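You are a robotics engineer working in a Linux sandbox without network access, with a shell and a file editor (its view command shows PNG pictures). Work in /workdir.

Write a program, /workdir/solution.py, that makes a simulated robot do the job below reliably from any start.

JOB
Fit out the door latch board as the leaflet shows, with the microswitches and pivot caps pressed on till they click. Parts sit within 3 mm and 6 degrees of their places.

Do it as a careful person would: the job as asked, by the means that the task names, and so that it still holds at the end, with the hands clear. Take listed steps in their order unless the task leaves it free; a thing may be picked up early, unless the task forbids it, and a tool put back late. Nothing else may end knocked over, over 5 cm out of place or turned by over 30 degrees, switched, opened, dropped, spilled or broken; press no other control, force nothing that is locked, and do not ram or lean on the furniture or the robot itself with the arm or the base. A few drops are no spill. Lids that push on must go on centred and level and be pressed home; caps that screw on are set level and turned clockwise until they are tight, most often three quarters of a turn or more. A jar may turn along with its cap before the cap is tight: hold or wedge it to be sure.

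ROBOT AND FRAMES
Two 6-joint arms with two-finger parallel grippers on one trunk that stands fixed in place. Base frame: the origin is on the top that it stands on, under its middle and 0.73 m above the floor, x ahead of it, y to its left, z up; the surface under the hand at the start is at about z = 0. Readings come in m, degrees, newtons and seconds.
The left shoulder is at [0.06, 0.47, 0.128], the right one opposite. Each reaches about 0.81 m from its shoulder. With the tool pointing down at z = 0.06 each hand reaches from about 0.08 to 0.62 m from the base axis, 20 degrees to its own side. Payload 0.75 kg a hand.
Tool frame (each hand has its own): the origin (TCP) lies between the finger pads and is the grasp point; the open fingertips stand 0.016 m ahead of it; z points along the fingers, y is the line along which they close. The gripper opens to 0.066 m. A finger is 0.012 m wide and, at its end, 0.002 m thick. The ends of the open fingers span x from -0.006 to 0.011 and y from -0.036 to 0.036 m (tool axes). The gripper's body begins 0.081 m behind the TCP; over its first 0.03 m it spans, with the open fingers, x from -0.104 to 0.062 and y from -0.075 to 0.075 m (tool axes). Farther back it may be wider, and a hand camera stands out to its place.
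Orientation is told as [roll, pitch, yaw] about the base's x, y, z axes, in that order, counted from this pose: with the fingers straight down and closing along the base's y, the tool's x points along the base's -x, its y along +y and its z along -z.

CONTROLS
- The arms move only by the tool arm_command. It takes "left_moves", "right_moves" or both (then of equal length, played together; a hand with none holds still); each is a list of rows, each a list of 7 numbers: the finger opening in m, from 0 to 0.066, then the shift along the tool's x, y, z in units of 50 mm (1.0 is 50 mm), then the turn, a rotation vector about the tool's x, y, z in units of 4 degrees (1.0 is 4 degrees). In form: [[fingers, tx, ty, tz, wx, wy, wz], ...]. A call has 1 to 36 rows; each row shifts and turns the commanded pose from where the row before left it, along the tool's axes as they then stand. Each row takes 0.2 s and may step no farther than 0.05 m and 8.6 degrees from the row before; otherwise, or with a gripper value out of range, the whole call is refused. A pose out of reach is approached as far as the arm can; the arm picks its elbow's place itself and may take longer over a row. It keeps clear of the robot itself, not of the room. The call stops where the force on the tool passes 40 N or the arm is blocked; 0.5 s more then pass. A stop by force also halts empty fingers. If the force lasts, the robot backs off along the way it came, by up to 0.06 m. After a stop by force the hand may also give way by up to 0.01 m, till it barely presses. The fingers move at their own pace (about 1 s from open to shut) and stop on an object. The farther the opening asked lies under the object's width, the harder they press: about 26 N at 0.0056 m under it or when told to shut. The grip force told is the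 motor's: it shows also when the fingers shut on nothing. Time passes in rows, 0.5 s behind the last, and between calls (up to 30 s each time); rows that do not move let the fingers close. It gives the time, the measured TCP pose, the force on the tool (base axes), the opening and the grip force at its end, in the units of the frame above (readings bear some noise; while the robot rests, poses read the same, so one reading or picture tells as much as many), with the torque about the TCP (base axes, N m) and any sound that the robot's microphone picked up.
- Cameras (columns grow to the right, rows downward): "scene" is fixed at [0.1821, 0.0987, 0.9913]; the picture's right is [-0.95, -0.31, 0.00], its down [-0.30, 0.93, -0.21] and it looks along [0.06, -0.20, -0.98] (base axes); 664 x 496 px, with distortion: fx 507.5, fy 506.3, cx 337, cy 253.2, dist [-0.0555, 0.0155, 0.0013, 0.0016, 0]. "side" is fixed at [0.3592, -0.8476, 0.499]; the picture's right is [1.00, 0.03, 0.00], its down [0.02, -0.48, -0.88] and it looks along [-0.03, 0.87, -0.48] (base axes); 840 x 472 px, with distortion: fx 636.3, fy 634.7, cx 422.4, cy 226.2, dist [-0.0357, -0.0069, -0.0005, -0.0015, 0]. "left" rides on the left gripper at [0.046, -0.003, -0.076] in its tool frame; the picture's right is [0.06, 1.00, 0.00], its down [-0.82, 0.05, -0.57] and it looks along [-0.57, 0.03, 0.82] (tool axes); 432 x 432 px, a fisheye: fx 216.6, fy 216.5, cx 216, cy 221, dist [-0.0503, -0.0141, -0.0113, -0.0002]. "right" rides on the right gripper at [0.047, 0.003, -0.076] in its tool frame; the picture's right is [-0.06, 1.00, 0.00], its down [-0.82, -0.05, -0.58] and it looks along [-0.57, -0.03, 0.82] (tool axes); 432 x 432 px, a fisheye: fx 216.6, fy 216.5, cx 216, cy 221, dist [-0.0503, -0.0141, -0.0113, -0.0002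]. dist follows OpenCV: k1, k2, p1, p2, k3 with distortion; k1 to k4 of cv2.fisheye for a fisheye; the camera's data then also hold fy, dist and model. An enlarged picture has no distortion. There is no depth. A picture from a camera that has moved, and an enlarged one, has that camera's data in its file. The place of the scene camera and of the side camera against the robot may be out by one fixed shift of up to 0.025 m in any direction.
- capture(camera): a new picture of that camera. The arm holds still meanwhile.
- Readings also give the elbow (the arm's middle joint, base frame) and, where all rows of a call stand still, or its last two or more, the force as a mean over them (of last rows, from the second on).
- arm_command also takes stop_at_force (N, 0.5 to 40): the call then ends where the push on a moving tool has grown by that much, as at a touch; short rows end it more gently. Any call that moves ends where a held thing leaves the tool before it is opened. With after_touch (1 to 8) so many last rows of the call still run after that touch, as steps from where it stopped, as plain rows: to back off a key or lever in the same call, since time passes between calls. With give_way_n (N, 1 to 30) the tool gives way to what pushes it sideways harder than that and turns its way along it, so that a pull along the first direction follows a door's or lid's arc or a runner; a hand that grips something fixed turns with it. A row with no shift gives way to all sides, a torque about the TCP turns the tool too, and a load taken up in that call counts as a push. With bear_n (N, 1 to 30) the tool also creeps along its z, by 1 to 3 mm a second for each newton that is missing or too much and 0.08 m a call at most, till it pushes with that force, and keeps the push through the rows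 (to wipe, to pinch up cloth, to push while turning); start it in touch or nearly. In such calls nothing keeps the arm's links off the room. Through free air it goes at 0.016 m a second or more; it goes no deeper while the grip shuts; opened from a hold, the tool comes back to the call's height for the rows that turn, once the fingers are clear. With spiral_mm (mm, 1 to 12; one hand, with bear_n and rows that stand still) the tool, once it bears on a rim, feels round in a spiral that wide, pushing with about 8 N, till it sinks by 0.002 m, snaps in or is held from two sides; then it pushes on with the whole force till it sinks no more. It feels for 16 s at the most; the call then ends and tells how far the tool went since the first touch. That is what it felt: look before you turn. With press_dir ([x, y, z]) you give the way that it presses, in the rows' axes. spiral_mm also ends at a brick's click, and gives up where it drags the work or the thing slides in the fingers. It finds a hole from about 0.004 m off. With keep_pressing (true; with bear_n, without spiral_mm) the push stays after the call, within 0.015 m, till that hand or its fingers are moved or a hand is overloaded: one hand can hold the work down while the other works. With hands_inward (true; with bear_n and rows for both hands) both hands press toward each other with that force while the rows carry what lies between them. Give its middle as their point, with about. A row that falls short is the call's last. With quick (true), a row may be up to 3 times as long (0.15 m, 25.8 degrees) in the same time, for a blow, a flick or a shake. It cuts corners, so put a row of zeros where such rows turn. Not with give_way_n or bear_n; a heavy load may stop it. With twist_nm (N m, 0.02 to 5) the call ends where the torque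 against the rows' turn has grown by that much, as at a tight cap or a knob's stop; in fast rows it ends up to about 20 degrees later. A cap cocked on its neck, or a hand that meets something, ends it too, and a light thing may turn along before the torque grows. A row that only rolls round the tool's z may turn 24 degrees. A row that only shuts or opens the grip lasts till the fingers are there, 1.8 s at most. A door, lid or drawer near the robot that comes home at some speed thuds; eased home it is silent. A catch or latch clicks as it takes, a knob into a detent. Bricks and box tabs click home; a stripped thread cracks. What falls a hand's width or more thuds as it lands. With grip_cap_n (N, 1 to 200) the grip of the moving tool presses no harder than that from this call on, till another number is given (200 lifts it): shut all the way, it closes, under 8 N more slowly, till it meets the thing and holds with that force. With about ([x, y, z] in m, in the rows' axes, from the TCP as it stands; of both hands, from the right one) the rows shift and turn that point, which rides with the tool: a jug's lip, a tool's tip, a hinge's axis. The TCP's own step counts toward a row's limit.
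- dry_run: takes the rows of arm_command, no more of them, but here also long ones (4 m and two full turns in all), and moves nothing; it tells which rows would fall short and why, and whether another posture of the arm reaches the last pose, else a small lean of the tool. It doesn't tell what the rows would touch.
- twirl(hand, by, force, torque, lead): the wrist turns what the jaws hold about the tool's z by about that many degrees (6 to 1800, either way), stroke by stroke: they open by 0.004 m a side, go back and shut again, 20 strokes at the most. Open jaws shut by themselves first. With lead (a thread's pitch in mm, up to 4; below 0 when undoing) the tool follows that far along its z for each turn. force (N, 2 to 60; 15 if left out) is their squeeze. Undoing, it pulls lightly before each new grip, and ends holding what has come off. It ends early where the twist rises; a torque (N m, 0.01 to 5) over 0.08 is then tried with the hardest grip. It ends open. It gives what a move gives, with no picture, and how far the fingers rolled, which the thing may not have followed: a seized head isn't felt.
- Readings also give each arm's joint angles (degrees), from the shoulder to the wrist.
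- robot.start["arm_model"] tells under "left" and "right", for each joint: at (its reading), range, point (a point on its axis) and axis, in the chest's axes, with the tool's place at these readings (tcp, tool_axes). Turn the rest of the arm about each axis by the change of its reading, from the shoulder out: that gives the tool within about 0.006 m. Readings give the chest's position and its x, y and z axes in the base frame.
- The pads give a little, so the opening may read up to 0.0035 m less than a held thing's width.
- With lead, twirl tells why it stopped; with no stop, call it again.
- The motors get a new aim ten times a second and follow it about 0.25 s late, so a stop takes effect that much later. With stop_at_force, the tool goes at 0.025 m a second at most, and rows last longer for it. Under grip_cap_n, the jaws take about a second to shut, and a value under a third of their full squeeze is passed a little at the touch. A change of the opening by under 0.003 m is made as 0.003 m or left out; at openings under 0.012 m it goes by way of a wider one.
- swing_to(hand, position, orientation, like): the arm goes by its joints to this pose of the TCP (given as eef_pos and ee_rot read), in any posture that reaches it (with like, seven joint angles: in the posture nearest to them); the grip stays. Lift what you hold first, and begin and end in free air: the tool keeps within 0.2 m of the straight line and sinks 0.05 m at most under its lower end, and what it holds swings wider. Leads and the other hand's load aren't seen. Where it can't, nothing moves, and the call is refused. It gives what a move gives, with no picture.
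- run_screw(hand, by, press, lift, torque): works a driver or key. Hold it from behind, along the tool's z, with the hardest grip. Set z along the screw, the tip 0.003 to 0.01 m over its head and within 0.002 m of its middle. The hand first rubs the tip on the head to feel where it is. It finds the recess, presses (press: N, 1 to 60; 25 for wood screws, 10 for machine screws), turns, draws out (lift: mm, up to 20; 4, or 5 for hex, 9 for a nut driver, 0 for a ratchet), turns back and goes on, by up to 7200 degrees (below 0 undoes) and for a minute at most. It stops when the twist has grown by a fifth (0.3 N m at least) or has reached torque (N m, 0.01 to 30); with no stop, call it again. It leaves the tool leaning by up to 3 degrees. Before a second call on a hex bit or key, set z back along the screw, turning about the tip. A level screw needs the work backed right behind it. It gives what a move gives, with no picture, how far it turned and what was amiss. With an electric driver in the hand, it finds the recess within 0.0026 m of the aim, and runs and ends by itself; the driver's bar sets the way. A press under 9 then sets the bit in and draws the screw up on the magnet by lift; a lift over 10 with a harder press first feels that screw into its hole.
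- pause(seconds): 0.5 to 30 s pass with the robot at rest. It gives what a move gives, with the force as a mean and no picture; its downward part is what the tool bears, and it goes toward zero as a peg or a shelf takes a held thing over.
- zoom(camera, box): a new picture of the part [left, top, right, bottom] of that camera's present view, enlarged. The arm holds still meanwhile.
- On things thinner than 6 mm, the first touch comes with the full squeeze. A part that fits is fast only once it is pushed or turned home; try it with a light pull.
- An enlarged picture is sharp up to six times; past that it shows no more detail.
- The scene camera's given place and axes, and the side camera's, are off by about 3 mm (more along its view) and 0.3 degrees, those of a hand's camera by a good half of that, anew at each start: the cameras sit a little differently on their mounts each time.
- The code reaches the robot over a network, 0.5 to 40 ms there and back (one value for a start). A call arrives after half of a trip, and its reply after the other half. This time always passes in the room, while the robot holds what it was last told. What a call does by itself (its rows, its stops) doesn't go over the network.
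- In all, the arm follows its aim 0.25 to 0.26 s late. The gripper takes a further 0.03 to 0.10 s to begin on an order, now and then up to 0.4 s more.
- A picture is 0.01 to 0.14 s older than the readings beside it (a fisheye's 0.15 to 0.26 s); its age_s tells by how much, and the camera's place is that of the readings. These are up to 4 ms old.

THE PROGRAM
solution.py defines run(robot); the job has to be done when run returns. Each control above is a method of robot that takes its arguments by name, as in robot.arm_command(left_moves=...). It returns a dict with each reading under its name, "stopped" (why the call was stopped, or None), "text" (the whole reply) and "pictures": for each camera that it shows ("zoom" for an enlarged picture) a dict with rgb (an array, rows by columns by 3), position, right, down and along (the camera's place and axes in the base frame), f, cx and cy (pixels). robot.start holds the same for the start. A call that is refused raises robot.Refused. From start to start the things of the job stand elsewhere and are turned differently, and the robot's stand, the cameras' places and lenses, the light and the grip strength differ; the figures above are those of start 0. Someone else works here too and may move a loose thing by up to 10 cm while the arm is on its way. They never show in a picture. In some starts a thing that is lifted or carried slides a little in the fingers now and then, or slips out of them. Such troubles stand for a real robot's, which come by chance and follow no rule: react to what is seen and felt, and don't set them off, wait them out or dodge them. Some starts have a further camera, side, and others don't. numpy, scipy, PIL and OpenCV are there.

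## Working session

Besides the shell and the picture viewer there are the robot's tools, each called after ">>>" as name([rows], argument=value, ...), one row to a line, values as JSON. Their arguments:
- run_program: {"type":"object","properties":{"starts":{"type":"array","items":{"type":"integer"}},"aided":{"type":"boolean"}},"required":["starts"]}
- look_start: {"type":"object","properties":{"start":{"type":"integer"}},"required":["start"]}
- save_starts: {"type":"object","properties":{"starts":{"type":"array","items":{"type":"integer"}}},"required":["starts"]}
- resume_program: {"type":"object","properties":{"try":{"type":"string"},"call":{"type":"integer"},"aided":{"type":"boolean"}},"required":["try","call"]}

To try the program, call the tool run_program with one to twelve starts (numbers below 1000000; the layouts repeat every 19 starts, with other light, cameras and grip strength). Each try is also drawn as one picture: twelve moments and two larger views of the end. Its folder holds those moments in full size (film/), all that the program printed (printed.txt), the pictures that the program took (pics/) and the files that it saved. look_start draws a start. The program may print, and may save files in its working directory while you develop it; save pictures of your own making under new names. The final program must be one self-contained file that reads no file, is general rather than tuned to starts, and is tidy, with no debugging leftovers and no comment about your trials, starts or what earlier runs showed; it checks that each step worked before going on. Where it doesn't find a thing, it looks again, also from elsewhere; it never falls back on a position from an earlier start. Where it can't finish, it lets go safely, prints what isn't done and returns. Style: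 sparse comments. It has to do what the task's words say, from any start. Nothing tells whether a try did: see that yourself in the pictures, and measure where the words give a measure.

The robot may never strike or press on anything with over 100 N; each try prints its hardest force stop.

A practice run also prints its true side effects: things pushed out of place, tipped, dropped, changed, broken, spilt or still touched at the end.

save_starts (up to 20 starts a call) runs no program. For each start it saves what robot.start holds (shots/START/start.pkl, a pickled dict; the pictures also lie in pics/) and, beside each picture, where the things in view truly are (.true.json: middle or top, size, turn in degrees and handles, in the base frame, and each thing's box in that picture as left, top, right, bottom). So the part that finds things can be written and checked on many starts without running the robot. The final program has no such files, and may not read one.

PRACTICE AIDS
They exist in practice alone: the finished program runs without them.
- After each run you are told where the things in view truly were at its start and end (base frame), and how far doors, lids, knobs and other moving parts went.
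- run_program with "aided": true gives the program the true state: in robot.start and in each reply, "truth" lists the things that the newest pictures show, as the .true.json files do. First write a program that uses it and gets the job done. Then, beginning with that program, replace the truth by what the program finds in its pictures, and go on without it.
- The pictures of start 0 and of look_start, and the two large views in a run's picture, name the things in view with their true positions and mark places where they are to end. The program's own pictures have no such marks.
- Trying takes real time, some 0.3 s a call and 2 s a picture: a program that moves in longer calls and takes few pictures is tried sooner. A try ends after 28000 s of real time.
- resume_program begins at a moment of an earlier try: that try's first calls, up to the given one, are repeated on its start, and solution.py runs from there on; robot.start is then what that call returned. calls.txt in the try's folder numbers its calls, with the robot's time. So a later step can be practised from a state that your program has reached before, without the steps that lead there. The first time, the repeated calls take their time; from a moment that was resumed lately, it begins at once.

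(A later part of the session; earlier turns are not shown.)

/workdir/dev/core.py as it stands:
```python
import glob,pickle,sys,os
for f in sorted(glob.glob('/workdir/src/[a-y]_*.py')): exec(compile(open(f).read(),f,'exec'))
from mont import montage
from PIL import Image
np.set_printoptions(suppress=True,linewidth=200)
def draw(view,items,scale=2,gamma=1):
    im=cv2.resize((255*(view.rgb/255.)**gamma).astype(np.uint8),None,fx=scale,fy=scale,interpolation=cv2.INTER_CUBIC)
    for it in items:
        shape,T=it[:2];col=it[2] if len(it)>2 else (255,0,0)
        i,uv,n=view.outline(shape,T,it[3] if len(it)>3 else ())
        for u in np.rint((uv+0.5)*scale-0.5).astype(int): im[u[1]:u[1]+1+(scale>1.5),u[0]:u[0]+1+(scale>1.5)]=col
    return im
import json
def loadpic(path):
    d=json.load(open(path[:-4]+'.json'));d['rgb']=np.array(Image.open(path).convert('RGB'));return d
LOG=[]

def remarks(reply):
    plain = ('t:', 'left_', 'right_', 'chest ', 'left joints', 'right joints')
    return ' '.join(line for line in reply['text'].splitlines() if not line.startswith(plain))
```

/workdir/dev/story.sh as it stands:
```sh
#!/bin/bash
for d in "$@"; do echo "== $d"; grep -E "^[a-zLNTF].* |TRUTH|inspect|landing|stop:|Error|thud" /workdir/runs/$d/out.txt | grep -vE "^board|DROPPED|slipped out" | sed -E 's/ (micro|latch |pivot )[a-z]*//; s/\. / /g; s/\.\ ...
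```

```bash
cd /workdir; for s in 4016 4017 4018; do dev/story.sh 027_start$s | uniq -c | head -60; done; cat dev/devtools.py
```

```text
      1 == 027_start4016
      1 grey [ 81 -190 6] tilt 0 right relay 4.0 lean 0 aside 0 pinch (4, 0, 4) 18 32
      1  TRUTH grey [ 84 -193 6] tilt 0
      1  inspect [ 111 -116] 0.89 449 tilt 1 [ 84 -189 7] True
      1 grey [ 84 -189 5] tilt 0 right relay 4.0 lean 0 aside 0 pinch (4, 0, 4) 18 32
      1  landing 0 tilt 0 hand 1 low 0.0
      1 grey: the hand does not get down to its place
      1  landing 0 tilt 0 hand 1 low 0.0
      1 right hand: the hand does not get down to its place
      1  landing 0 tilt 0 hand 1 low -0.0
      1 right hand: the hand does not get down to its place
      1  landing 0 tilt 0 hand 1 low 0.0
      1 right hand: the hand does not get down to its place
      1 Not done: grey, red microswitch, blue microswitch, orange latch lever, yellow latch lever, first pivot cap, second pivot cap
      1 FITTED 0
      1 == 027_start4017
      1 grey [-174 42 5] tilt 0 left direct 0.0 lean 0 aside 0 pinch (4, 0, 4) 18 32
      1  TRUTH grey [-161 45 6] tilt 0
      1  inspect [388 137] 0.86 418 tilt 4 [-162 43 6] True
      1 grey [-162 42 6] tilt 0 left direct 0.0 lean 0 aside 0 pinch (4, 0, 4) 18 32
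      1 red [ 4 123 6] tilt 0 right relay 6.0 lean 12 aside 0 pinch (4, 0, 4) 18 32
      1  landing 0 tilt 0 hand 9 low -0.0
      1 red [198 55 6] tilt 0 right direct 0.0 lean 0 aside 0 pinch (4, 0, 4) 18 32
      1 blue [-242 55 5] tilt 0 left relay 4.0 lean 0 aside 0 pinch (4, 0, 4) 18 32
      1  TRUTH blue [-116 -72 6] tilt 0
      1  inspect [275 97] 0.9 418 tilt 4 [-117 -75 6] True
      1 blue [-117 -75 6] tilt 4 left relay 0.7 lean 4 aside 0 pinch (6, 0, 5.5) 18 31
      1  landing 0 tilt 0 hand 1 low 0.0
      1 blue [ -22 -164 5] tilt 0 right direct 0.0 lean 0 aside 0 pinch (4, 0, 4) 18 32
      1 orange [228 -75 7] tilt 0 right direct 0.0 lean 0 aside 0 pinch (0, 0, 5) 15 29
      1  TRUTH orange [ 68 -83 6] tilt 175
      1  inspect [263 -85] 0.9 365 tilt 175 [ 67 -86 5] True
      1 orange [ 67 -86 5] tilt 175 left relay 23.5 lean 28 aside 0 pinch (-46, 14, 5) 8 21
      1  landing 1 tilt 95 hand 58 low 0.0
      1 orange [-101 -124 13] tilt 95 right relay 3.6 lean 52 aside 0 pinch (-46, 14, 5) 8 21
      1 orange: out of reach
      1  stop: None | right hand out of reach, approached as far as the arm can: row 2 (row 2: joint 6 at its end (1 is at the shoulder); 
      1 orange: the arm was stopped
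      1  TRUTH orange [-105 -119 12] tilt 90
      1  inspect [226 87] 0.81 406 tilt 91 [-105 -122 13] True
      1 orange [-105 -122 13] tilt 91 left relay 3.6 lean 32 aside 0 pinch (-46, 14, 5) 8 21
      1 orange: it is not where it was
      1  TRUTH orange [-105 -119 12] tilt 90
      1  inspect [226 87] 0.86 390 tilt 90 [-105 -122 13] True
      1 orange [-105 -122 13] tilt 90 left relay 3.6 lean 32 aside 0 pinch (-46, 14, 5) 8 21
      1 orange: it is not where it was
      1  TRUTH orange [-105 -119 12] tilt 90
      1  inspect [226 87] 0.89 424 tilt 89 [-105 -122 13] True
      1 orange [-105 -122 13] tilt 89 left relay 3.6 lean 32 aside 0 pinch (-46, 14, 5) 8 21
      1 orange: it is not where it was
      1  TRUTH orange [-105 -119 12] tilt 90
      1  inspect [226 87] 0.82 409 tilt 91 [-105 -122 13] True
      1 orange [-105 -122 13] tilt 91 left relay 3.6 lean 32 aside 0 pinch (-46, 14, 5) 8 21
      1 orange: it is not where it was
      1  TRUTH orange [-105 -119 12] tilt 90
      1  inspect [226 87] 0.85 361 tilt 91 [-105 -122 13] True
      1 orange [-105 -122 13] tilt 91 left relay 3.8 lean 36 aside 0 pinch (-46, 14, 5) 8 21
      1 orange: it is not where it was
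      1  TRUTH orange [-105 -119 12] tilt 90
      1  inspect [226 87] 0.91 425 tilt 90 [-105 -122 13] True
      1 orange [-105 -122 13] tilt 90 left relay 3.6 lean 32 aside 0 pinch (-46, 14, 5) 8 21
      1 orange: it is not where it was
      1  TRUTH orange [-105 -119 12] tilt 90
      1  inspect [226 87] 0.75 388 tilt 104 [-107 -119 0] True
      1 orange [-107 -119 0] tilt 104 left relay 21.3 lean 14 aside 0 pinch (0, 0, 7) 14.0 27.0
      1  landing 1 tilt 90 hand 34 low 0.0
      1 orange [-101 -121 14] tilt 90 left relay 20.6 lean 0 aside 0 pinch (0, 0, 7) 14.0 27.0
      1  landing 1 tilt 90 hand 4 low 0.0
      1 orange [-102 -124 14] tilt 90 left relay 20.6 lean 0 aside 0 pinch (0, 0, 7) 14.0 27.0
      1  landing 1 tilt 90 hand 2 low 0.0
      1 orange [-101 -127 14] tilt 90 left relay 20.6 lean 0 aside 0 pinch (0, 0, 7) 14.0 27.0
      1  landing 1 tilt 90 hand 2 low 0.0
      1 Not done: orange, yellow latch lever, first pivot cap, second pivot cap
      1 FITTED 3
      1 == 027_start4018
      1 grey [90 92 6] tilt 0 right relay 6.0 lean 12 aside 0 pinch (4, 0, 4) 18 32
      1  landing 0 tilt 0 hand 9 low 0.0
      1 grey [ 47 -177 6] tilt 0 left direct 0.0 lean 0 aside 0 pinch (4, 0, 4) 18 32
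      1 red [236 127 6] tilt 0 right relay 4.0 lean 0 aside 0 pinch (4, 0, 4) 18 32
      1  TRUTH red [ 88 -113 6] tilt 0
      1  inspect [242 -44] 0.93 424 tilt 1 [ 89 -116 7] True
      1 red [ 89 -116 6] tilt 0 left direct 0.0 lean 0 aside 0 pinch (4, 0, 4) 18 32
      1 blue [-221 27 6] tilt 0 left relay 4.0 lean 0 aside 0 pinch (4, 0, 4) 18 32
      1  landing 0 tilt 0 hand 0 low -0.0
      1 blue [ 46 -176 5] tilt 0 right direct 0.0 lean 0 aside 0 pinch (4, 0, 4) 18 32
      1 orange [259 37 7] tilt 0 right relay 4.0 lean 0 aside 0 pinch (0, 0, 5) 15 29
      1  TRUTH orange [ 108 -103 12] tilt 90
      1  inspect [249 -60] 0.8 369 tilt 91 [ 108 -107 13] True
      1 orange [ 108 -107 13] tilt 91 right relay 4.9 lean 39 aside 0 pinch (-46, 14, 5) 8 21
      1 orange: it is not where it was
      1  TRUTH orange [ 108 -103 12] tilt 90
      1  inspect [249 -59] 0.87 412 tilt 90 [ 108 -106 13] True
      1 orange [ 108 -106 13] tilt 90 right relay 4.8 lean 36 aside 0 pinch (-46, 14, 5) 8 21
      1 orange: it is not where it was
      1  TRUTH orange [ 108 -103 12] tilt 90
      1  inspect [249 -59] 0.76 382 tilt 98 [ 108 -106 2] True
      1 orange [ 108 -106 2] tilt 98 left relay 21.0 lean 8 aside 0 pinch (0, 0, 7) 14.0 27.0
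      1  landing 1 tilt 90 hand 36 low -0.0
      1 orange [ -33 -116 15] tilt 90 left relay 20.6 lean 0 aside 0 pinch (0, 0, 7) 14.0 27.0
      1  landing 1 tilt 90 hand 3 low -0.0
      1 orange [ -31 -117 14] tilt 90 left relay 20.6 lean 0 aside 0 pinch (0, 0, 7) 14.0 27.0
      1  landing 1 tilt 90 hand 3 low -0.0
      1 orange [ -32 -116 14] tilt 90 left relay 20.6 lean 0 aside 0 pinch (0, 0, 7) 14.0 27.0
      1  landing 1 tilt 90 hand 2 low -0.0
      1 orange [ -31 -116 14] tilt 90 left relay 20.6 lean 0 aside 0 pinch (0, 0, 7) 14.0 27.0
      1  landing 1 tilt 90 hand 2 low -0.0
      1 orange [ -33 -117 14] tilt 90 left relay 20.6 lean 0 aside 0 pinch (0, 0, 7) 14.0 27.0
      1  landing 1 tilt 90 hand 2 low -0.0
      1 orange [ -33 -117 14] tilt 90 left relay 20.6 lean 0 aside 0 pinch (0, 0, 7) 14.0 27.0
      1  landing 1 tilt 90 hand 2 low -0.0
      1 orange [ -32 -117 14] tilt 90 left relay 20.6 lean 0 aside 0 pinch (0, 0, 7) 14.0 27.0
      1  landing 1 tilt 90 hand 3 low -0.0
      1 orange [ -32 -117 14] tilt 90 left relay 20.6 lean 0 aside 0 pinch (0, 0, 7) 14.0 27.0
      1  landing 1 tilt 90 hand 3 low -0.0
      1 orange [ -32 -117 14] tilt 90 left relay 20.6 lean 0 aside 0 pinch (0, 0, 7) 14.0 27.0
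      1  landing 1 tilt 90 hand 3 low -0.0
      1 orange [ -33 -117 14] tilt 90 left relay 20.6 lean 0 aside 0 pinch (0, 0, 7) 14.0 27.0
      1  landing 1 tilt 90 hand 3 low -0.0
      1 Not done: orange, yellow latch lever, first pivot cap, second pivot cap
      1 FITTED 3
from core import *
import core,time
SHOTS=[0]
def shot(tag,view,items,gamma=1):
    SHOTS[0]+=1;Image.fromarray(draw(view,items,2,gamma)).save(f'o{Count.n:03d}_{tag}.jpg',quality=85)
core.shot=shot
class Count:
    n=0
    def __init__(s,robot,n=0): s._r=robot;Count.n=n;s.start=robot.start;s.Refused=robot.Refused;s.last=robot.start
    def __getattr__(s,k):
        f=getattr(s._r,k)
        def g(*a,**kw):
            Count.n+=1;s.last=f(*a,**kw);return s.last
        return g
def save(job,tag,**extra):
    r=job.robot;job.robot=job.room.robot=None
    keep=[a.reply for a in job.arms]
    for a in job.arms: a.robot=None;a.reply={k:v for k,v in a.reply.items() if k!='pictures'}
    pickle.dump((job,extra),open(f'ck{Count.n:03d}_{tag}.pkl','wb'));print('## checkpoint',Count.n,tag)
    job.robot=job.room.robot=r
    for a in job.arms: a.robot=r
core.save=save
def load(robot,run,n):
    job,extra=pickle.load(open(glob.glob(f'/workdir/runs/{run}/ck{n:03d}_*.pkl')[0],'rb'))
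    r=Count(robot,n);job.robot=job.room.robot=r
    for a in job.arms: a.robot=r
    return job,extra

class Dropper(Count):
    """Practice only: opens the fingers somewhere on a long carry."""
    def __init__(s,robot,n=0,seed=0):
        super().__init__(robot,n);s.armed=None;s.rng=np.random.default_rng(seed);s.job=None;s.truth={}
    def __getattr__(s,k):
        g=Count.__getattr__(s,k)
        def h(*a,**kw):
            if k=='arm_command' and s.armed is not None:
                for arm in s.job.arms:
                    rows=kw.get(arm.side+'_moves')
                    if rows and arm.load is s.armed and len(rows)>5 and norm(np.sum(rows,0)[1:3])>1 and arm.hand()[2,3]>50:
                        r=int(np.clip(len(rows)-2-s.rng.integers(0,5) if s.rng.random()<0.7 else s.rng.integers(1,len(rows)-2),1,99))
                        rows=[list(x) for x in rows[:r+2]]
                        for x in rows[max(r-1,0):]: x[0]=(arm.load.width+6)/1000
                        g(**{arm.side+'_moves':rows})
                        out=g(**{arm.side+'_moves':[[0]*7]*3});out['stopped']='DROPPED (practice)';s.armed=None
                        return out
            out=g(*a,**kw)
            if isinstance(out,dict) and out.get('truth'): s.truth=out['truth']
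            return out
        return h
```

```bash
cd /workdir; grep -n -A14 -m1 "landing 0" runs/027_start4016/out.txt | cut -c1-700; ls runs/027_start4016 | head -60 | tr '\n' ' '; echo; grep -n -m3 -B6 -A3 "stop:" runs/027_start4013/out.txt | cut -c1-500
```

```text
58:   landing 0 tilt 0 hand 1 low 0.0
59-   lower (4.7 1.9 28.0 F2)(0.3 -0.9 15.8 F2)(0.4 -0.8 15.6 F6)(1.5 -0.7 15.6 F13)(2.0 -0.5 15.4 F16)
60-grey microswitch: the hand does not get down to its place
61-## checkpoint 144 setback
62-   held 0.76 [ 0.1 -0.1  0.1 -0.4 -0.5  0. ] gap 16.8
63-   landing 0 tilt 0 hand 1 low 0.0
64-   lower (4.9 1.2 28.8 F3)(-0.7 1.6 22.4 F0)(-0.4 2.1 16.9 F3)(-0.5 1.6 15.6 F8)(1.3 2.2 15.5 F17)
65-right hand: the hand does not get down to its place
66-## checkpoint 160 setback
67-   held 0.78 [-0.  -0.1  0.4 -0.7 -0.2 -0.1] gap 16.8
68-   landing 0 tilt 0 hand 1 low -0.0
69-   lower (-0.3 0.3 22.7 F2)(0.3 0.8 17.9 F4)(0.5 0.5 17.0 F9)(0.9 0.8 16.6 F17)
70-right hand: the hand does not get down to its place
71-## checkpoint 175 setback
72-   held 0.8 [-0.  -0.  -1.  -0.2 -0.1 -0. ] gap 16.8
calls.txt ck088_cal.pkl ck110_setback.pkl ck144_setback.pkl ck160_setback.pkl ck175_setback.pkl ck190_setback.pkl film film.png o092_lying.jpg o095_lying.jpg o104_held.jpg o117_inspect.jpg o121_lying.jpg o123_lying.jpg o132_held.jpg o140_held.jpg o156_held.jpg o171_held.jpg o186_held.jpg out.txt pics printed.txt solution.py 
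34-grey microswitch [ -42. -143.    5.] tilt 0 left direct 0.1 lean 0 aside 0 pinch (4, 0, 4) 18 32
35-   lying 0.92 [ 0.1  1.3  1.  -0.  -0.   0.2]
36-   lying 0.8 [-0.2  0.1 -0.2 -0.   0.   0.1]
37-   at grip [-0.9 -0.6 -0.4 -0.1  0.1  0.3] [-0.1  0.5  2.3]
38-   gap 17.0 
39-   held 0.79 [ 0.1 -0.2  0.2 -0.9 -0.1 -0.5] gap 17.0
40:   stop: DROPPED (practice) |  164.0
41-grey microswitch: it slipped out of the fingers
42-## checkpoint 136 setback
43-   TRUTH grey microswitch [ -46. -143.    6.] tilt 0
--
73-blue microswitch [-121.   97.    5.] tilt 0 left relay 4.0 lean 0 aside 0 pinch (4, 0, 4) 18 32
74-   lying 0.94 [ 0.5 -0.8  2.2  0.  -0.   0. ]
75-   lying 0.92 [-0.3  0.   0.1  0.  -0.  -0. ]
76-   at grip [ 0.3 -0.1 -0.9  0.2  0.1  0.2] [ 0.2 -0.1  1.2]
77-   gap 17.0 
78-   held 0.94 [ 0.1 -0.1 -0.1 -0.8 -0.3 -0.1] gap 17.0
79:   stop: DROPPED (practice) |  331.4
80-blue microswitch: it slipped out of the fingers
81-## checkpoint 277 setback
82-   TRUTH blue microswitch [-109.  -18.   27.] tilt 90
--
112-   thread (-0.8 1.9 18.4 F1)(0.3 1.0 14.4 F-0)(0.1 1.2 14.4 F1)(1.2 2.0 13.0 F3)(0.8 0.3 9.0 F2)(-0.3 -0.7 4.3 F2)(-0.9 -0.3 3.0 F2)(-0.4 -0.7 1.7 F2)(-0.1 0.6 0.0 F2)(0.2 -0.1 -1.9 F1)(0.2 -0.3 -4.0 F1)
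113-    heard: snap 525.7
114-   press (3.3 F1)(1.8 F4)(1.6 F12)(1.5 F17)(1.5 F20)(0.4 F21) True [-6.6 -8.8 20.9]
115-   board 0.88 [ 0.01 -0.16 -0.1   0.05  0.18  0.07]
116-   check 0.91 [ 0.1 -0.2  0.6 -0.5 -0.7  0. ]
117-orange latch lever [-41. 109.   7.] tilt 0 left direct 0.8 lean 0 aside 0 pinch (0, 0, 5) 15 29
118:   stop: None | left hand out of reach, approached as far as the arm can: row 15 (row 15: joint 4, 6 at its end (1 is at the shoulder); short by 0.024 m and 4.0 degrees) 543.6
119-orange latch lever: the arm was stopped
120-## checkpoint 440 setback
121-   find orange latch lever [418. -14.] 0.84 True [-5. 13.]
```

```bash
cd /workdir; cat src/a_geom.py; cat src/b_models.py
```

```text
"""Fits out the door latch board: three microswitches, two latch levers, two pivot caps.

Lengths are in mm. Poses are 4 x 4 matrices. Parts and board are found by fitting their
edges to pictures; every fine move is judged in the hand camera's own frame.
"""
import collections
import copy
import functools
import itertools

import cv2
import numpy as np
from scipy.optimize import least_squares
from scipy.spatial import ConvexHull
from scipy.spatial.transform import Rotation

norm = np.linalg.norm
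ALONG, ACROSS, UP = np.eye(3)
PIXEL_ORIGIN = -0.5
EDGE_CONTRAST = 8.0


# ---------------------------------------------------------------- poses

def pose(p=(0, 0, 0), R=None):
    T = np.eye(4)
    T[:3, 3] = p
    if R is not None:
        T[:3, :3] = R
    return T


def rot(degrees):
    return Rotation.from_rotvec(np.asarray(degrees, float), degrees=True).as_matrix()


def flat(x, y, z=0.0, yaw=0.0):
    return pose((x, y, z), rot([0, 0, yaw]))


def inv(T):
    return pose(-T[:3, :3].T @ T[:3, 3], T[:3, :3].T)


def raised(T, z):
    return pose((0, 0, z)) @ T


def at_height(T, z):
    return raised(T, z - T[2, 3])


def on_table(T):
    return flat(*T[:2, 3], 0, yaw_of(T))


def nudge(d):
    return pose(d[:3], rot(d[3:]))


def twist(T):
    return np.r_[T[:3, 3], Rotation.from_matrix(T[:3, :3]).as_rotvec(degrees=True)]


def offset(A, B):
    """From pose A to pose B: shift and turn, along the outer axes."""
    return np.r_[B[:3, 3] - A[:3, 3], twist(B @ inv(A))[3:]]


def apply(T, X):
    return np.asarray(X, float) @ T[:3, :3].T + T[:3, 3]


def yaw_of(T):
    return np.degrees(np.arctan2(T[1, 0], T[0, 0]))


def tilt_of(T):
    return np.degrees(np.arccos(np.clip(T[2, 2], -1, 1)))


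def wrap(degrees):
    return (degrees + 180) % 360 - 180


def swing(a, b):
    """The shortest turn that takes direction a to b."""
    return Rotation.align_vectors([b], [a])[0].as_matrix()


def unit(v):
    return v / (norm(v, axis=-1, keepdims=True) + 1e-12)


# ---------------------------------------------------------------- shapes

def box(x0, x1, y0, y1, z0, z1, r=0.0):
    if r == 0:
        return np.array(list(itertools.product((x0, x1), (y0, y1), (z0, z1))), float)
    arc = [(np.cos(a), np.sin(a)) for a in np.radians([0, 22.5, 45, 67.5, 90])]
    octant = np.array([d for c, s in arc[:-1] for d in ((c, s, 0), (0, c, s), (s, 0, c))])
    signs = box(-1, 1, -1, 1, -1, 1)
    core = box(x0 + r, x1 - r, y0 + r, y1 - r, z0 + r, z1 - r)
    return (core[:, None] + r * signs[:, None] * octant).reshape(-1, 3)


def ring(x, y, z, r, n=32):
    a = np.arange(n) * 2 * np.pi / n
    return np.c_[x + r * np.cos(a), y + r * np.sin(a), np.full(n, float(z))]


def lathe(x, y, profile, n=32):
    return np.vstack([ring(x, y, z, r, n) for r, z in profile])


def slab(hx, hy, r, z0, z1):
    a = np.radians(np.linspace(0, 90, 6))
    corner = np.c_[hx - r + r * np.cos(a), hy - r + r * np.sin(a)]
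    outline = np.vstack([corner * s for s in ((1, 1), (-1, 1), (-1, -1), (1, -1))])
    return np.vstack([np.c_[outline, np.full(len(outline), float(z))] for z in (z0, z1)])


class Shape:
    """Convex solids, and closed marks (outline, normal) on their faces."""

    def __init__(self, solids, marks=(), spacing=1.0):
        self.solids = solids
        self.vertices = np.vstack(list(solids) + [m for m, _ in marks])
        self.planes, edges, first = [], [], 0
        for k, V in enumerate(solids):
            hull = ConvexHull(V)
            self.planes.append(np.unique(hull.equations.round(5), axis=0))
            normals = hull.equations[:, :3]
            for a, (corners, neighbours) in enumerate(zip(hull.simplices, hull.neighbors)):
                for c, b in enumerate(neighbours):
                    bend = normals[a] @ normals[b]
                    if a < b and bend < 0.9999:
                        i, j = np.delete(corners, c) + first
                        edges.append((i, j, k, bend < 0.88, *normals[a], *normals[b]))
            first += len(V)
        for outline, normal in marks:
            n = len(outline)
            edges += [(first + i, first + (i + 1) % n, -1, True, *normal, *normal) for i in range(n)]
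            first += n
        edges = np.array(edges, float)
        ends = edges[:, :2].astype(int)
        length = norm(self.vertices[ends[:, 1]] - self.vertices[ends[:, 0]], axis=1)
        count = np.floor(length / spacing + (np.arange(len(ends)) * 0.618) % 1).astype(int)
        which = np.repeat(np.arange(len(ends)), count)
        self.ends = ends[which]
        self.along = np.concatenate([(np.arange(n) + 0.5) / n for n in count if n])[:, None]
        A, B = self.vertices[self.ends[:, 0]], self.vertices[self.ends[:, 1]]
        self.points, self.tangents = A + self.along * (B - A), unit(B - A)
        self.owner, self.sharp = edges[which, 2].astype(int), edges[which, 3] > 0
        self.normals = edges[which, 4:].reshape(-1, 2, 3)
        self.faces = np.vstack(self.planes).astype(np.float32)
        self.first_faces = np.cumsum([0] + [len(planes) for planes in self.planes[:-1]])
        corners = np.vstack(solids)
        self.centre = (corners.min(0) + corners.max(0)) / 2
        self.radius = norm(corners - self.centre, axis=1).max()

    def hides(self, X, eye, owner=None, grow=-0.02):
        """Which of the points X a solid hides from the eye."""
        hidden = np.zeros(len(X), bool)
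        ray = unit(eye - X)
        for k, (V, planes) in enumerate(zip(self.solids, self.planes)):
            middle = V.mean(0)
            near = norm(np.cross(middle - X, ray), axis=1) < norm(V - middle, axis=1).max() + abs(grow)
            near = np.flatnonzero(near & ~hidden & (True if owner is None else owner != k))
            out = X[near] @ planes[:, :3].T + planes[:, 3] - grow
            rate = ray[near] @ planes[:, :3].T
            t = -out / np.where(np.abs(rate) < 1e-9, 1e-9, rate)
            enter = np.where(rate < 0, t, 0).max(1, initial=0)
            leave = np.where(rate >= 0, t, np.inf).min(1, initial=np.inf)
            hidden[near] = (leave > enter + 0.05) & (enter < norm(eye - X[near], axis=1))
        return hidden

    def distance(self, X):
        """How near points come, roughly; below 0 inside."""
        out = np.c_[X, np.ones(len(X))].astype(np.float32) @ self.faces.T
        return float(np.maximum.reduceat(out, self.first_faces, axis=1).min())

    @functools.lru_cache(64)
    def visible(self, *eye):
        eye = np.array(eye)
        facing = np.einsum('nij,nj->ni', self.normals, eye - self.points) > 0
        i = np.flatnonzero((facing[:, 0] != facing[:, 1]) | (self.sharp & facing[:, 0]))
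        return i[~self.hides(self.points[i], eye, self.owner[i])]


# ---------------------------------------------------------------- the board and its parts

PLATE, PAD, PIN_TOP, POST_TOP, HUB = 17.0, 20.0, 27.3, 38.2, 14.0
SEATS = {'grey': flat(-78, 21, PAD), 'red': flat(12, -4, PAD, 90), 'blue': flat(84, 21, PAD)}
POSTS = ((-40, -14), (52, -14))
HOLES = ((11, 5), (-11, -5))
NOSES = (-46, 24)


def board_shape(spacing):
    solids = [box(-139, 139, -51, 51, 0, 13.8, 0.85), box(-117.6, 117.6, -38, 38, 13.8, PLATE),
              box(-117.6, 117.6, 36.25, 38, PLATE, 20)]
    solids += [box(a, b, -38, -35.65, PLATE, 26) for a, b in ((-117.6, -97.2), (-78.8, 72.8), (91.2, 117.6))]
    catch = ((-18.05, PLATE), (-15.5, PLATE), (-15.5, 26.6), (-16.9, 30.2), (-18.05, 30.2))
    for seat in SEATS.values():
        T = pose((0, 0, -PAD)) @ seat
        solids.append(apply(T, box(-14.7, 14.7, -8.75, 8.75, PLATE, PAD)))
        solids.append(apply(T, [(x, y, z) for y in (-7, 7) for x, z in catch]))
        solids += [apply(T, lathe(x, y, [(1.45, PAD), (1.45, PIN_TOP - 1.4), (0.67, PIN_TOP)], 24)) for x, y in HOLES]
    solids += [lathe(x, y, [(2.92, PLATE), (2.92, POST_TOP - 1.2), (2.0, POST_TOP)]) for x, y in POSTS]
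    solids += [lathe(x, y, [(1.78, PLATE), (1.78, 22.5), (0.72, 24)], 24) for x in (-68, 87) for y in (-21.2, -6.8)]
    screws = [(x, y, 13.8) for x in (-131, 131) for y in (-43, 43)] + [(-108, -22, PLATE), (108, -22, PLATE)]
    dome = np.radians([0, 25, 45, 65, 85])
    solids += [lathe(x, y, zip(3.8 * np.cos(dome), z + 2.4 * np.sin(dome)), 24) for x, y, z in screws]
    return Shape(solids, spacing=spacing)


def bore(x, y, height, r):
    return [(ring(x, y, 0, r, 24), -UP), (ring(x, y, height, r, 24), UP)]


def switch_shape(spacing):
    solids = [slab(15, 9, 1.75, 0, 11), box(-10, -6, -12, -8, 3.45, 7.55, 0.7)]
    solids += [box(14, 24.9, y - 0.4, y + 0.4, 2.45, 8.5) for y in (-5, 5)]
    return Shape(solids, [mark for x, y in HOLES for mark in bore(x, y, 11, 1.75)], spacing)


def lever_shape(x0, x1, nose, spacing):
    solids = [lathe(0, 0, [(7.5, 0), (7.5, HUB - 0.6), (6.9, HUB)], 48), box(x0, x1, -4, 4, 0, 6.9, 0.7),
              box(nose - 4, nose + 4, 3, 20, 0, 9.9, 1.2)]
    return Shape(solids, bore(0, 0, HUB, 3.27), spacing)


def cap_shape(spacing):
    return Shape([lathe(0, 0, [(7.5, 0), (7.5, 10.3), (6.07, 11.95)], 48)], bore(0, 0, 0, 3.6)[:1], spacing)


BOARD = board_shape(1.5)
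BOARD_TOP = Shape([box(-138.6, 138.6, -50.6, 50.6, 13.3, 13.8)], spacing=2)
SWITCH, CAP = switch_shape(0.6), cap_shape(0.5)
ORANGE, YELLOW = lever_shape(-54, -5, NOSES[0], 0.7), lever_shape(-25, 40, NOSES[1], 0.7)


# The hand's frame lies between the fingertips, z up along the fingers, the camera on its -x side.
FINGERTIPS = pose((3.4, 0, 16), np.diag([-1.0, 1, -1]))
PAD_MIDDLE = 1.5
HOUSING_GAP = 14.0


def finger(gap, length):
    tip = np.array([(5, 0, 0), (-5, 0, 0), (-5, 1.57, 0), (5, 1.57, 0)])
    taper = np.array([(0.36, 0.101, 1), (-0.18, 0.101, 1), (-0.18, 0.494, 1), (0.36, 0.494, 1)])
    return np.vstack([tip, tip + length * taper]) + (0, gap / 2 - 0.08, 0)


def both_sides(*solids):
    return [V * (1, side, 1) for V in solids for side in (1, -1)]


def finger_ends(gap):
    return np.vstack(both_sides(box(-7.6, 9.4, gap / 2, gap / 2 + 3, 0, 0)[::2]))


@functools.lru_cache
def finger_skin(gap):
    """Points on the inner and outer faces of the fingers' lower part."""
    corners = np.vstack([finger(gap, length)[4:] for length in (0, 2, 4, 6, 9, 12, 16, 20, 25)])
    return np.vstack(both_sides(*(t * corners[::2] + (1 - t) * corners[1::2] for t in np.linspace(0, 1, 5))))


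def jaws(gap):
    return both_sides(finger(gap, 80), box(-28, 12, 9, 38, 55, 88) + (0, gap / 2, 0))


HOUSING = Shape([box(-62, 110, -30, 30, 95, 170), box(-35, 35, -77, 77, 95, 170)], spacing=20).points
```

```bash
cd /workdir; ls runs/027_start4016/film runs/027_start4016/pics | tr '\n' ' ' | cut -c1-1500; echo; sed -n 1,58p runs/027_start4016/out.txt | cut -c1-160 | grep -v "cal \|fingers"; tail -30 runs/027_start4016/printed.txt | cut -c1-250
```

```text
runs/027_start4016/film: 00_0s.png 01_8s.png 02_10s.png 03_18s.png 04_41s.png 05_60s.png 06_87s.png 07_105s.png 08_126s.png 09_156s.png 10_194s.png 11_226s.png  runs/027_start4016/pics: 000_left.json 000_left.png 000_right.json 000_right.png 000_scene.json 000_scene.png 000_side.json 000_side.png 004_scene.json 004_scene.png 005_zoom.json 005_zoom.png 006_zoom.json 006_zoom.png 007_zoom.json 007_zoom.png 008_scene.json 008_scene.png 009_zoom.json 009_zoom.png 010_scene.json 010_scene.png 011_zoom.json 011_zoom.png 012_scene.json 012_scene.png 013_zoom.json 013_zoom.png 014_scene.json 014_scene.png 015_zoom.json 015_zoom.png 016_scene.json 016_scene.png 017_zoom.json 017_zoom.png 018_scene.json 018_scene.png 019_zoom.json 019_zoom.png 020_zoom.json 020_zoom.png 021_zoom.json 021_zoom.png 022_zoom.json 022_zoom.png 023_zoom.json 023_zoom.png 024_zoom.json 024_zoom.png 025_zoom.json 025_zoom.png 026_zoom.json 026_zoom.png 027_scene.json 027_scene.png 028_zoom.json 028_zoom.png 029_zoom.json 029_zoom.png 030_zoom.json 030_zoom.png 031_zoom.json 031_zoom.png 032_zoom.json 032_zoom.png 033_zoom.json 033_zoom.png 034_zoom.json 034_zoom.png 035_zoom.json 035_zoom.png 039_left.json 039_left.png 040_zoom.json 040_zoom.png 041_left.json 041_left.png 042_zoom.json 042_zoom.png 046_left.json 046_left.png 047_zoom.json 047_zoom.png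 051_left.json 051_left.png 052_zoom.json 052_zoom.png 056_left.json 056_left.png 057_zoom.json 057_zoom.png 061_left.json 061_left.png 062_zoom.json 062_zoom.pn

board 0.86 [305.  -25.1  12.2  -0.1  -0.3 -90.2]
   find grey microswitch [ 118. -102.] 0.76 True [-3. -3.]
   find red microswitch [ 358. -262.] 0.9 True [-2.  6.]
   find blue microswitch [210. 136.] 0.78 True [4. 2.]
   find orange latch lever [ 288. -318.] 0.81 True [ -5. -14.]
   find yellow latch lever [378. 176.] 0.82 True [ 7. 12.]
   find first pivot cap [ 162. -146.] 0.95 False [ 4. -2.]
   find first pivot cap [184.   6.] 0.95 False [ 6. -2.]
   find first pivot cap [ 262. -536.] 0.3 False [ 1. -6.]
   find first pivot cap [326. 528.] 0.33 True [1. 6.]
   find first pivot cap [ 256. -576.] 0.24 True [2. 1.]
   find first pivot cap [232. 540.] 0.37 True [ 2. -2.]
   find first pivot cap [264. 520.] 0.3 True [3. 5.]
   find first pivot cap [ 322. -548.] 0.25 True [  3. -13.]
   find second pivot cap [ 162. -146.] 0.96 False [ 4. -2.]
   find second pivot cap [186.   6.] 0.94 False [ 4. -2.]
   find second pivot cap [ 262. -536.] 0.3 False [ 1. -6.]
   find second pivot cap [326. 526.] 0.34 True [1. 8.]
   find second pivot cap [ 256. -576.] 0.24 True [2. 1.]
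   find second pivot cap [232. 540.] 0.34 False [ 1. -1.]
   find second pivot cap [262. 520.] 0.27 True [4. 5.]
   find second pivot cap [ 320. -548.] 0.26 True [  5. -13.]
   trim [-9.1  3.7 -0.4  0.3 -0.4 -0.  -0.7 -1.6 -0.2 -0.2  0.1 -0.1  0.1 -0.1 -0. ] [0.3 0.2 0.1 0.2 0.3 0.5] [0.87 0.9  0.88 0.83 0.89 0.84]
   trim [-6.   7.3 -0.   0.3 -0.5  0.5 -1.6 -0.7 -2.3 -0.3  0.1 -0.   0.1 -0.2  0.1] [0.5 0.3 0.3 0.3 0.2 0.4] [0.8  0.83 0.83 0.82 0.81 0.78]
## checkpoint 88 cal
grey microswitch [  81. -190.    6.] tilt 0 right relay 4.0 lean 0 aside 0 pinch (4, 0, 4) 18 32
   lying 0.86 [-0.1 -0.5  1.2  0.  -0.   0. ]
   lying 0.79 [ 0.2 -0.  -0.3  0.  -0.  -0. ]
   at grip [-0.3 -0.9 -0.1 -0.2  0.1  0.1] [0.5 1.8 2.4]
   gap 16.8 
   held 0.68 [-0.1  0.  -0.1  0.   0.1 -0.2] gap 16.8
   stop: DROPPED (practice) |  120.0
## checkpoint 110 setback
   TRUTH grey microswitch [  84. -193.    6.] tilt 0
   inspect [ 111. -116.] 0.89 449 tilt 1 [  84. -189.    7.] True
grey microswitch [  84. -189.    5.] tilt 0 right relay 4.0 lean 0 aside 0 pinch (4, 0, 4) 18 32
   lying 0.9 [-0.5  0.3  1.2  0.  -0.  -0.1]
   lying 0.8 [ 0.1  0.  -0.2  0.  -0.  -0. ]
   at grip [ 0.9  0.5 -0.6  0.1 -0.1 -0.1] [ 0.1 -0.3  1.6]
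   gap 16.8 
   held 0.75 [ 0.2 -0.  -0.2  0.  -0.4  0.3] gap 16.8
   held 0.81 [-0.2 -0.  -1.1 -0.2  1.9 -0.1] gap 16.8
   landing 0 tilt 0 hand 1 low 0.0
```

View /workdir/runs/027_start4016/film.png

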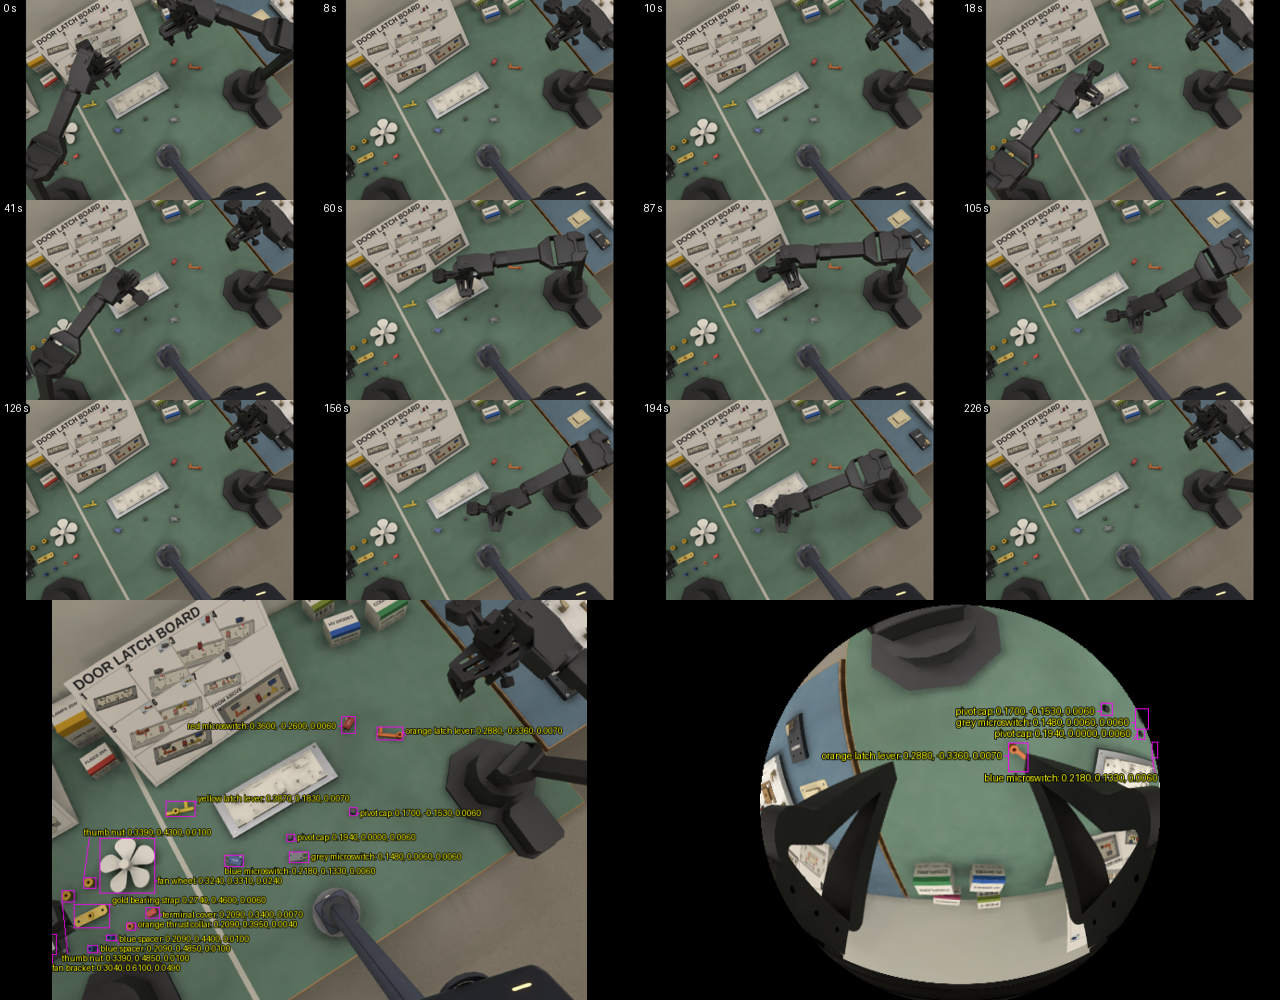

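```bash
cd /workdir; cat src/c_view.py src/d_table.py; diff <(cat src_v2/f_parts.py) <(cat src/f_parts.py) | grep -A12 "looks_right(self" | head -60; grep -n -A12 "def against_mat" src_v2/*.py
```

```text
# ---------------------------------------------------------------- pictures and edge fitting

def tones(rgb):
    """Log hue (red and blue over green) and log brightness."""
    return np.log(rgb + 6) @ np.array([(1, 0, 1 / 3), (-1, -1, 1 / 3), (0, 1, 1 / 3)], np.float32)


def mat_tone(rgb):
    """The tone of the green mat among these pixels."""
    tone = tones(rgb.reshape(-1, 3))
    green = (tone[:, :2].mean(1) < -0.1) & (tone[:, :2].max(1) < 0.03)
    return np.median(tone[green] if green.sum() > 20 else tone, axis=0)


class View:
    """A picture with its camera's data. lens is a wide view of the same camera, which gives the colour cast."""

    def __init__(self, picture, lens=None):
        self.rgb = np.asarray(picture['rgb'])
        self.h, self.w = self.rgb.shape[:2]
        u, _, vt = np.linalg.svd(np.array([picture[k] for k in ('right', 'down', 'along')], float).T)
        self.T = pose(1000 * np.asarray(picture['position'], float), u @ vt)
        self.f = np.array([picture['f'], picture.get('fy', picture['f'])], float)
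        self.c = np.array([picture['cx'], picture['cy']], float) + PIXEL_ORIGIN
        self.dist = picture.get('dist')
        self.fisheye = picture.get('model') == 'fisheye'
        self.image = cv2.GaussianBlur(self.rgb.astype(np.float32), (0, 0), 0.7)
        self.blocked = np.zeros((self.h, self.w), bool)
        self.mat_hue = lens.mat_hue if lens else mat_tone(self.image)[:2]

    def hue(self, rgb):
        return tones(rgb)[..., :2] - self.mat_hue

    def project(self, X):
        """Pixels of points given in the camera's frame."""
        X = np.atleast_2d(X)
        if self.fisheye:
            r = np.hypot(X[:, 0], X[:, 1]) + 1e-9
            a = np.minimum(np.arctan2(r, X[:, 2]), 1.25)
            bent = a * (1 + sum(k * a ** (2 * i + 2) for i, k in enumerate(self.dist)))
            return X[:, :2] * (bent / r)[:, None] * self.f + self.c
        x, y = (X[:, :2] / np.maximum(X[:, 2:], 1e-3)).T
        if self.dist is not None:
            k1, k2, p1, p2, k3 = self.dist
            r2 = np.minimum(x * x + y * y, 1.5)
            g = 1 + r2 * (k1 + r2 * (k2 + r2 * k3))
            x, y = (x * g + 2 * p1 * x * y + p2 * (r2 + 2 * x * x),
                    y * g + 2 * p2 * x * y + p1 * (r2 + 2 * y * y))
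        return np.c_[x, y] * self.f + self.c

    def inside(self, uv, margin=3):
        ok = (uv >= margin).all(1) & (uv < (self.w - 1 - margin, self.h - 1 - margin)).all(1)
        if self.fisheye:
            ok &= norm(uv - (self.w / 2, self.h / 2), axis=1) < self.w / 2 - 10
        return ok

    def clear(self, uv, margin=3):
        ok = self.inside(uv, margin)
        x, y = np.rint(uv[ok]).astype(int).T
        ok[ok] = ~self.blocked[y, x]
        return ok

    def block(self, solids, T, margin):
        """Marks what convex solids, posed at T in the camera's frame, cover."""
        mask = np.zeros((self.h, self.w), np.uint8)
        t = np.linspace(0, 1, 12)[:, None, None, None]
        for V in solids:
            X = apply(T, (t * V[:, None] + (1 - t) * V).reshape(-1, 3))
            uv = np.clip(self.project(X[X[:, 2] > 3]), -9000, 9000)
            cv2.fillConvexPoly(mask, cv2.convexHull(np.rint(uv).astype(np.int32)), 1)
        self.blocked |= cv2.dilate(mask, np.ones((2 * margin + 1,) * 2, np.uint8)) > 0

    def sample(self, uv, image=None):
        image = self.image if image is None else image
        grid = uv.reshape(len(uv), -1, 2).astype(np.float32)
        out = cv2.remap(image, grid[..., 0], grid[..., 1], cv2.INTER_LINEAR, borderMode=cv2.BORDER_REPLICATE)
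        return out.reshape(uv.shape[:-1] + image.shape[2:])

    def outline(self, shape, T, others=()):
        """Visible edge points of a shape posed at T in the camera's frame: index, pixel, normal."""
        i = shape.visible(*inv(T)[:3, 3].round(3))
        X = apply(T, shape.points[i])
        uv = self.project(X)
        step = self.project(X + 0.05 * shape.tangents[i] @ T[:3, :3].T) - uv
        ok = self.clear(uv) & (X[:, 2] > 5) & (norm(step, axis=1) > 0.015 * self.f[0] / norm(X, axis=1))
        for other, To, grow in others:
            ok[ok] = ~other.hides(apply(inv(To), X[ok]), inv(To)[:3, 3], grow=grow)
        return i[ok], uv[ok], unit(step[ok])[:, ::-1] * (1, -1)

    def edges(self, uv, normal, reach):
        """Places and strengths of the colour steps along each normal."""
        s = np.arange(-reach - 1.5, reach + 1.6, 0.5)
        side = np.array([-1.0, 0.0, 1.0])[:, None] * (normal[:, ::-1] * (1, -1))[:, None, None]
        line = self.sample(uv[:, None, None] + s[:, None, None] * normal[:, None, None] + side).mean(2)
        g = norm(line[:, 4:] - line[:, :-4], axis=2) / np.sqrt(line[:, 2:-2].mean(2) / 128 + 0.1)
        a, b, c = g[:, :-2], g[:, 1:-1], g[:, 2:]
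        peak = (b > a) & (b >= c)
        shifts = s[3:-3] + 0.25 * (a - c) / np.where(peak, a - 2 * b + c, -1)
        return shifts, np.where(peak, b, 0)


def match(shifts, strength, now, width):
    """The likeliest edge for each model point: its place, and a weight."""
    firm = strength ** 2 / (strength ** 2 + EDGE_CONTRAST ** 2)
    score = firm * np.sqrt(strength) / (1 + ((shifts - now[:, None]) / width) ** 2)
    best = (np.arange(len(shifts)), score.argmax(1))
    return shifts[best], firm[best]


class Fit:
    def __init__(self, T, quality=0.0, count=0, information=None):
        self.T, self.quality, self.count, self.information = T, quality, count, information


def fit_shape(shape, views, T, spread, reaches=(8, 5, 3, 2), others=(), prior=None):
    """Refines the pose T of a shape in pictures taken from one place.

    spread tells how far T (or prior) may be out, along and about the shape's own axes.
    """
    prior = T if prior is None else prior
    stiff = np.diag(1 / np.asarray(spread, float) ** 2)
    H = stiff
    for reach in reaches:
        found = []
        for view in views:
            i, uv, normal = view.outline(shape, T, others)
            if len(i):
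                found.append((view, shape.points[i], uv, normal, *view.edges(uv, normal, reach)))
        if not found:
            return Fit(T)
        for width in np.geomspace(reach / 2, max(reach / 5, 0.6), 4):
            H, b, good, count = stiff.copy(), -stiff @ twist(inv(prior) @ T), 0.0, 0
            for view, P, uv, normal, shifts, strength in found:
                def shift(d):
                    return ((view.project(apply(T @ nudge(d), P)) - uv) * normal).sum(1)
                now = shift(np.zeros(6))
                J = np.array([shift(d) - now for d in 0.01 * np.eye(6)]).T / 0.01
                hit, firm = match(shifts, strength, now, width)
                miss = hit - now
                weight = firm / (1 + (miss / width) ** 2) ** 2 / (3 * width) ** 2
                H += J.T @ (J * weight[:, None])
                b += J.T @ (weight * miss)
                good += (firm * (np.abs(miss) < 1.2)).sum()
                count += len(P)
            T = T @ nudge(np.linalg.solve(H, b))
    return Fit(T, good / count, count, H - stiff)


def search_shape(shape, view, starts, span, others=(), keep=3):
    """Slides each start pose over the picture by up to span pixels; gives the best as (score, pose)."""
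    cell = max(1.0, span / 20)
    small = cv2.resize(cv2.GaussianBlur(view.image, (0, 0), 0.5 * cell), None, fx=1 / cell, fy=1 / cell)
    gx, gy = (cv2.Sobel(small, cv2.CV_32F, *d) / 4 for d in ((1, 0), (0, 1)))
    light = np.sqrt(small.mean(2) / 128 + 0.1)
    n = int(span / cell)
    maps = []
    for a in np.arange(12) * np.pi / 12:
        g = norm(gx * np.cos(a) + gy * np.sin(a), axis=2) / light
        across = norm(gy * np.cos(a) - gx * np.sin(a), axis=2) / light
        g = np.maximum(g - 1.5 * across, 0)
        maps.append(np.pad(g / (g + 2 * EDGE_CONTRAST), n + 2).astype(np.float32))
    windows = np.lib.stride_tricks.sliding_window_view(np.array(maps), (2 * n + 1, 2 * n + 1), (1, 2))
    results = []
    for T in starts:
        i, uv, normal = view.outline(shape, T, others)
        if len(i) < 12:
            continue
        some = slice(None, None, len(i) // 400 + 1)
        x, y = np.rint((uv[some] + 0.5) / cell + 1.5).astype(int).T
        k = np.rint(np.arctan2(normal[some, 1], normal[some, 0]) * 12 / np.pi).astype(int) % 12
        score = windows[k, y, x].mean(0)
        dy, dx = np.array(np.unravel_index(score.argmax(), score.shape)) - n
        X = apply(T, shape.points[i].mean(0))
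        J = np.array([view.project(apply(pose(R=rot(w)), X))[0] for w in np.eye(3)]) - view.project(X)
        results.append((score.max(), pose(R=rot(np.linalg.pinv(J.T) @ (cell * dx, cell * dy))) @ T))
    return sorted(results, key=lambda r: -r[0])[:keep]


def spun(T, centre, angles):
    """T turned about the line of sight to a point of the shape."""
    return [pose(R=rot(a * unit(apply(T, centre)))) @ T for a in angles]


# ---------------------------------------------------------------- the table seen from above

def mat_view(view):
    """The view with nothing in it but the mat's borders."""
    bare = view.hue(view.image).mean(2) < 0.11
    plain = copy.copy(view)
    plain.image = np.dstack([cv2.GaussianBlur(160 - 100 * bare.astype(np.float32), (0, 0), 1.0)] * 3)
    return plain


class Plan:
    """A picture laid flat on the table: one cell for every `cell` mm, rows along x."""

    def __init__(self, view, T, area, cell, z=7.0):
        self.origin, self.cell = np.array([area[0], area[2]], float), cell
        x, y = np.meshgrid(np.arange(area[0], area[1], cell), np.arange(area[2], area[3], cell), indexing='ij')
        X = apply(inv(T), np.c_[x.ravel(), y.ravel(), np.full(x.size, z)])
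        uv = view.project(X)
        self.seen = (view.clear(uv, 1) & (X[:, 2] > 0.3 * norm(X, axis=1))).reshape(x.shape)
        rgb = view.sample(uv.reshape(x.shape + (2,)))
        tone = tones(rgb) - mat_tone(rgb[self.seen])
        self.hue, self.light = tone[..., :2], tone[..., 2]
        self.mat = self.seen & (norm(self.hue, axis=2) < 0.13) & (self.light > -0.75) & (self.light < 0.4)

    def place(self, cells):
        return self.origin + self.cell * np.asarray(cells, float)

    def covered(self, T, hx, hy):
        """The cells under a rectangle posed at T."""
        X = np.abs((self.place(np.dstack(np.indices(self.seen.shape))) - T[:2, 3]) @ T[:2, :2])
        return (X[..., 0] < hx) & (X[..., 1] < hy)


def board_guess(plan):
    """Where a bright slab of the board's size lies in the bare mat."""
    white = (~plan.mat & plan.seen & (plan.light > 0.25)).astype(np.float32)
    mat = plan.mat.astype(np.float32)
    n = int(175 / plan.cell)
    x, y = np.mgrid[-n:n + 1, -n:n + 1] * plan.cell
    best = (-1, None)
    for yaw in range(-180, 0, 3):
        c, s = np.cos(np.radians(yaw)), np.sin(np.radians(yaw))
        u, v = np.abs(c * x + s * y), np.abs(c * y - s * x)
        masks = ((u < 118) & (v < 37), (u < 140) & (v < 50), (u < 160) & (v < 70) & ((u > 146) | (v > 56)))
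        score = sum(cv2.filter2D(layer, -1, (m / m.sum()).astype(np.float32), borderType=cv2.BORDER_CONSTANT)
                    for layer, m in zip((white, plan.seen - mat, mat), masks))
        if score.max() > best[0]:
            best = (score.max(), flat(*plan.place(np.unravel_index(score.argmax(), score.shape)), 0, yaw))
    return best
src_v2/d_table.py:5:def against_mat(rgb, seen):
src_v2/d_table.py-6-    """Log hue (red and blue over green) and log brightness, both counted from the green mat's."""
src_v2/d_table.py-7-    tone = np.log(rgb + 6)
src_v2/d_table.py-8-    hue = np.dstack([tone[..., 0] - tone[..., 1], tone[..., 2] - tone[..., 1]])
src_v2/d_table.py-9-    light = tone.mean(2)
src_v2/d_table.py-10-    green = seen & (hue.mean(2) < -0.1) & (hue.max(2) < 0.03)
src_v2/d_table.py-11-    if green.sum() < 20:
src_v2/d_table.py-12-        green = np.ones_like(green)
src_v2/d_table.py-13-    return hue - np.median(hue[green], axis=0), light - np.median(light[green])
src_v2/d_table.py-14-
src_v2/d_table.py-15-
src_v2/d_table.py-16-def mat_view(view):
src_v2/d_table.py-17-    """The view with nothing in it but the mat's borders."""
```

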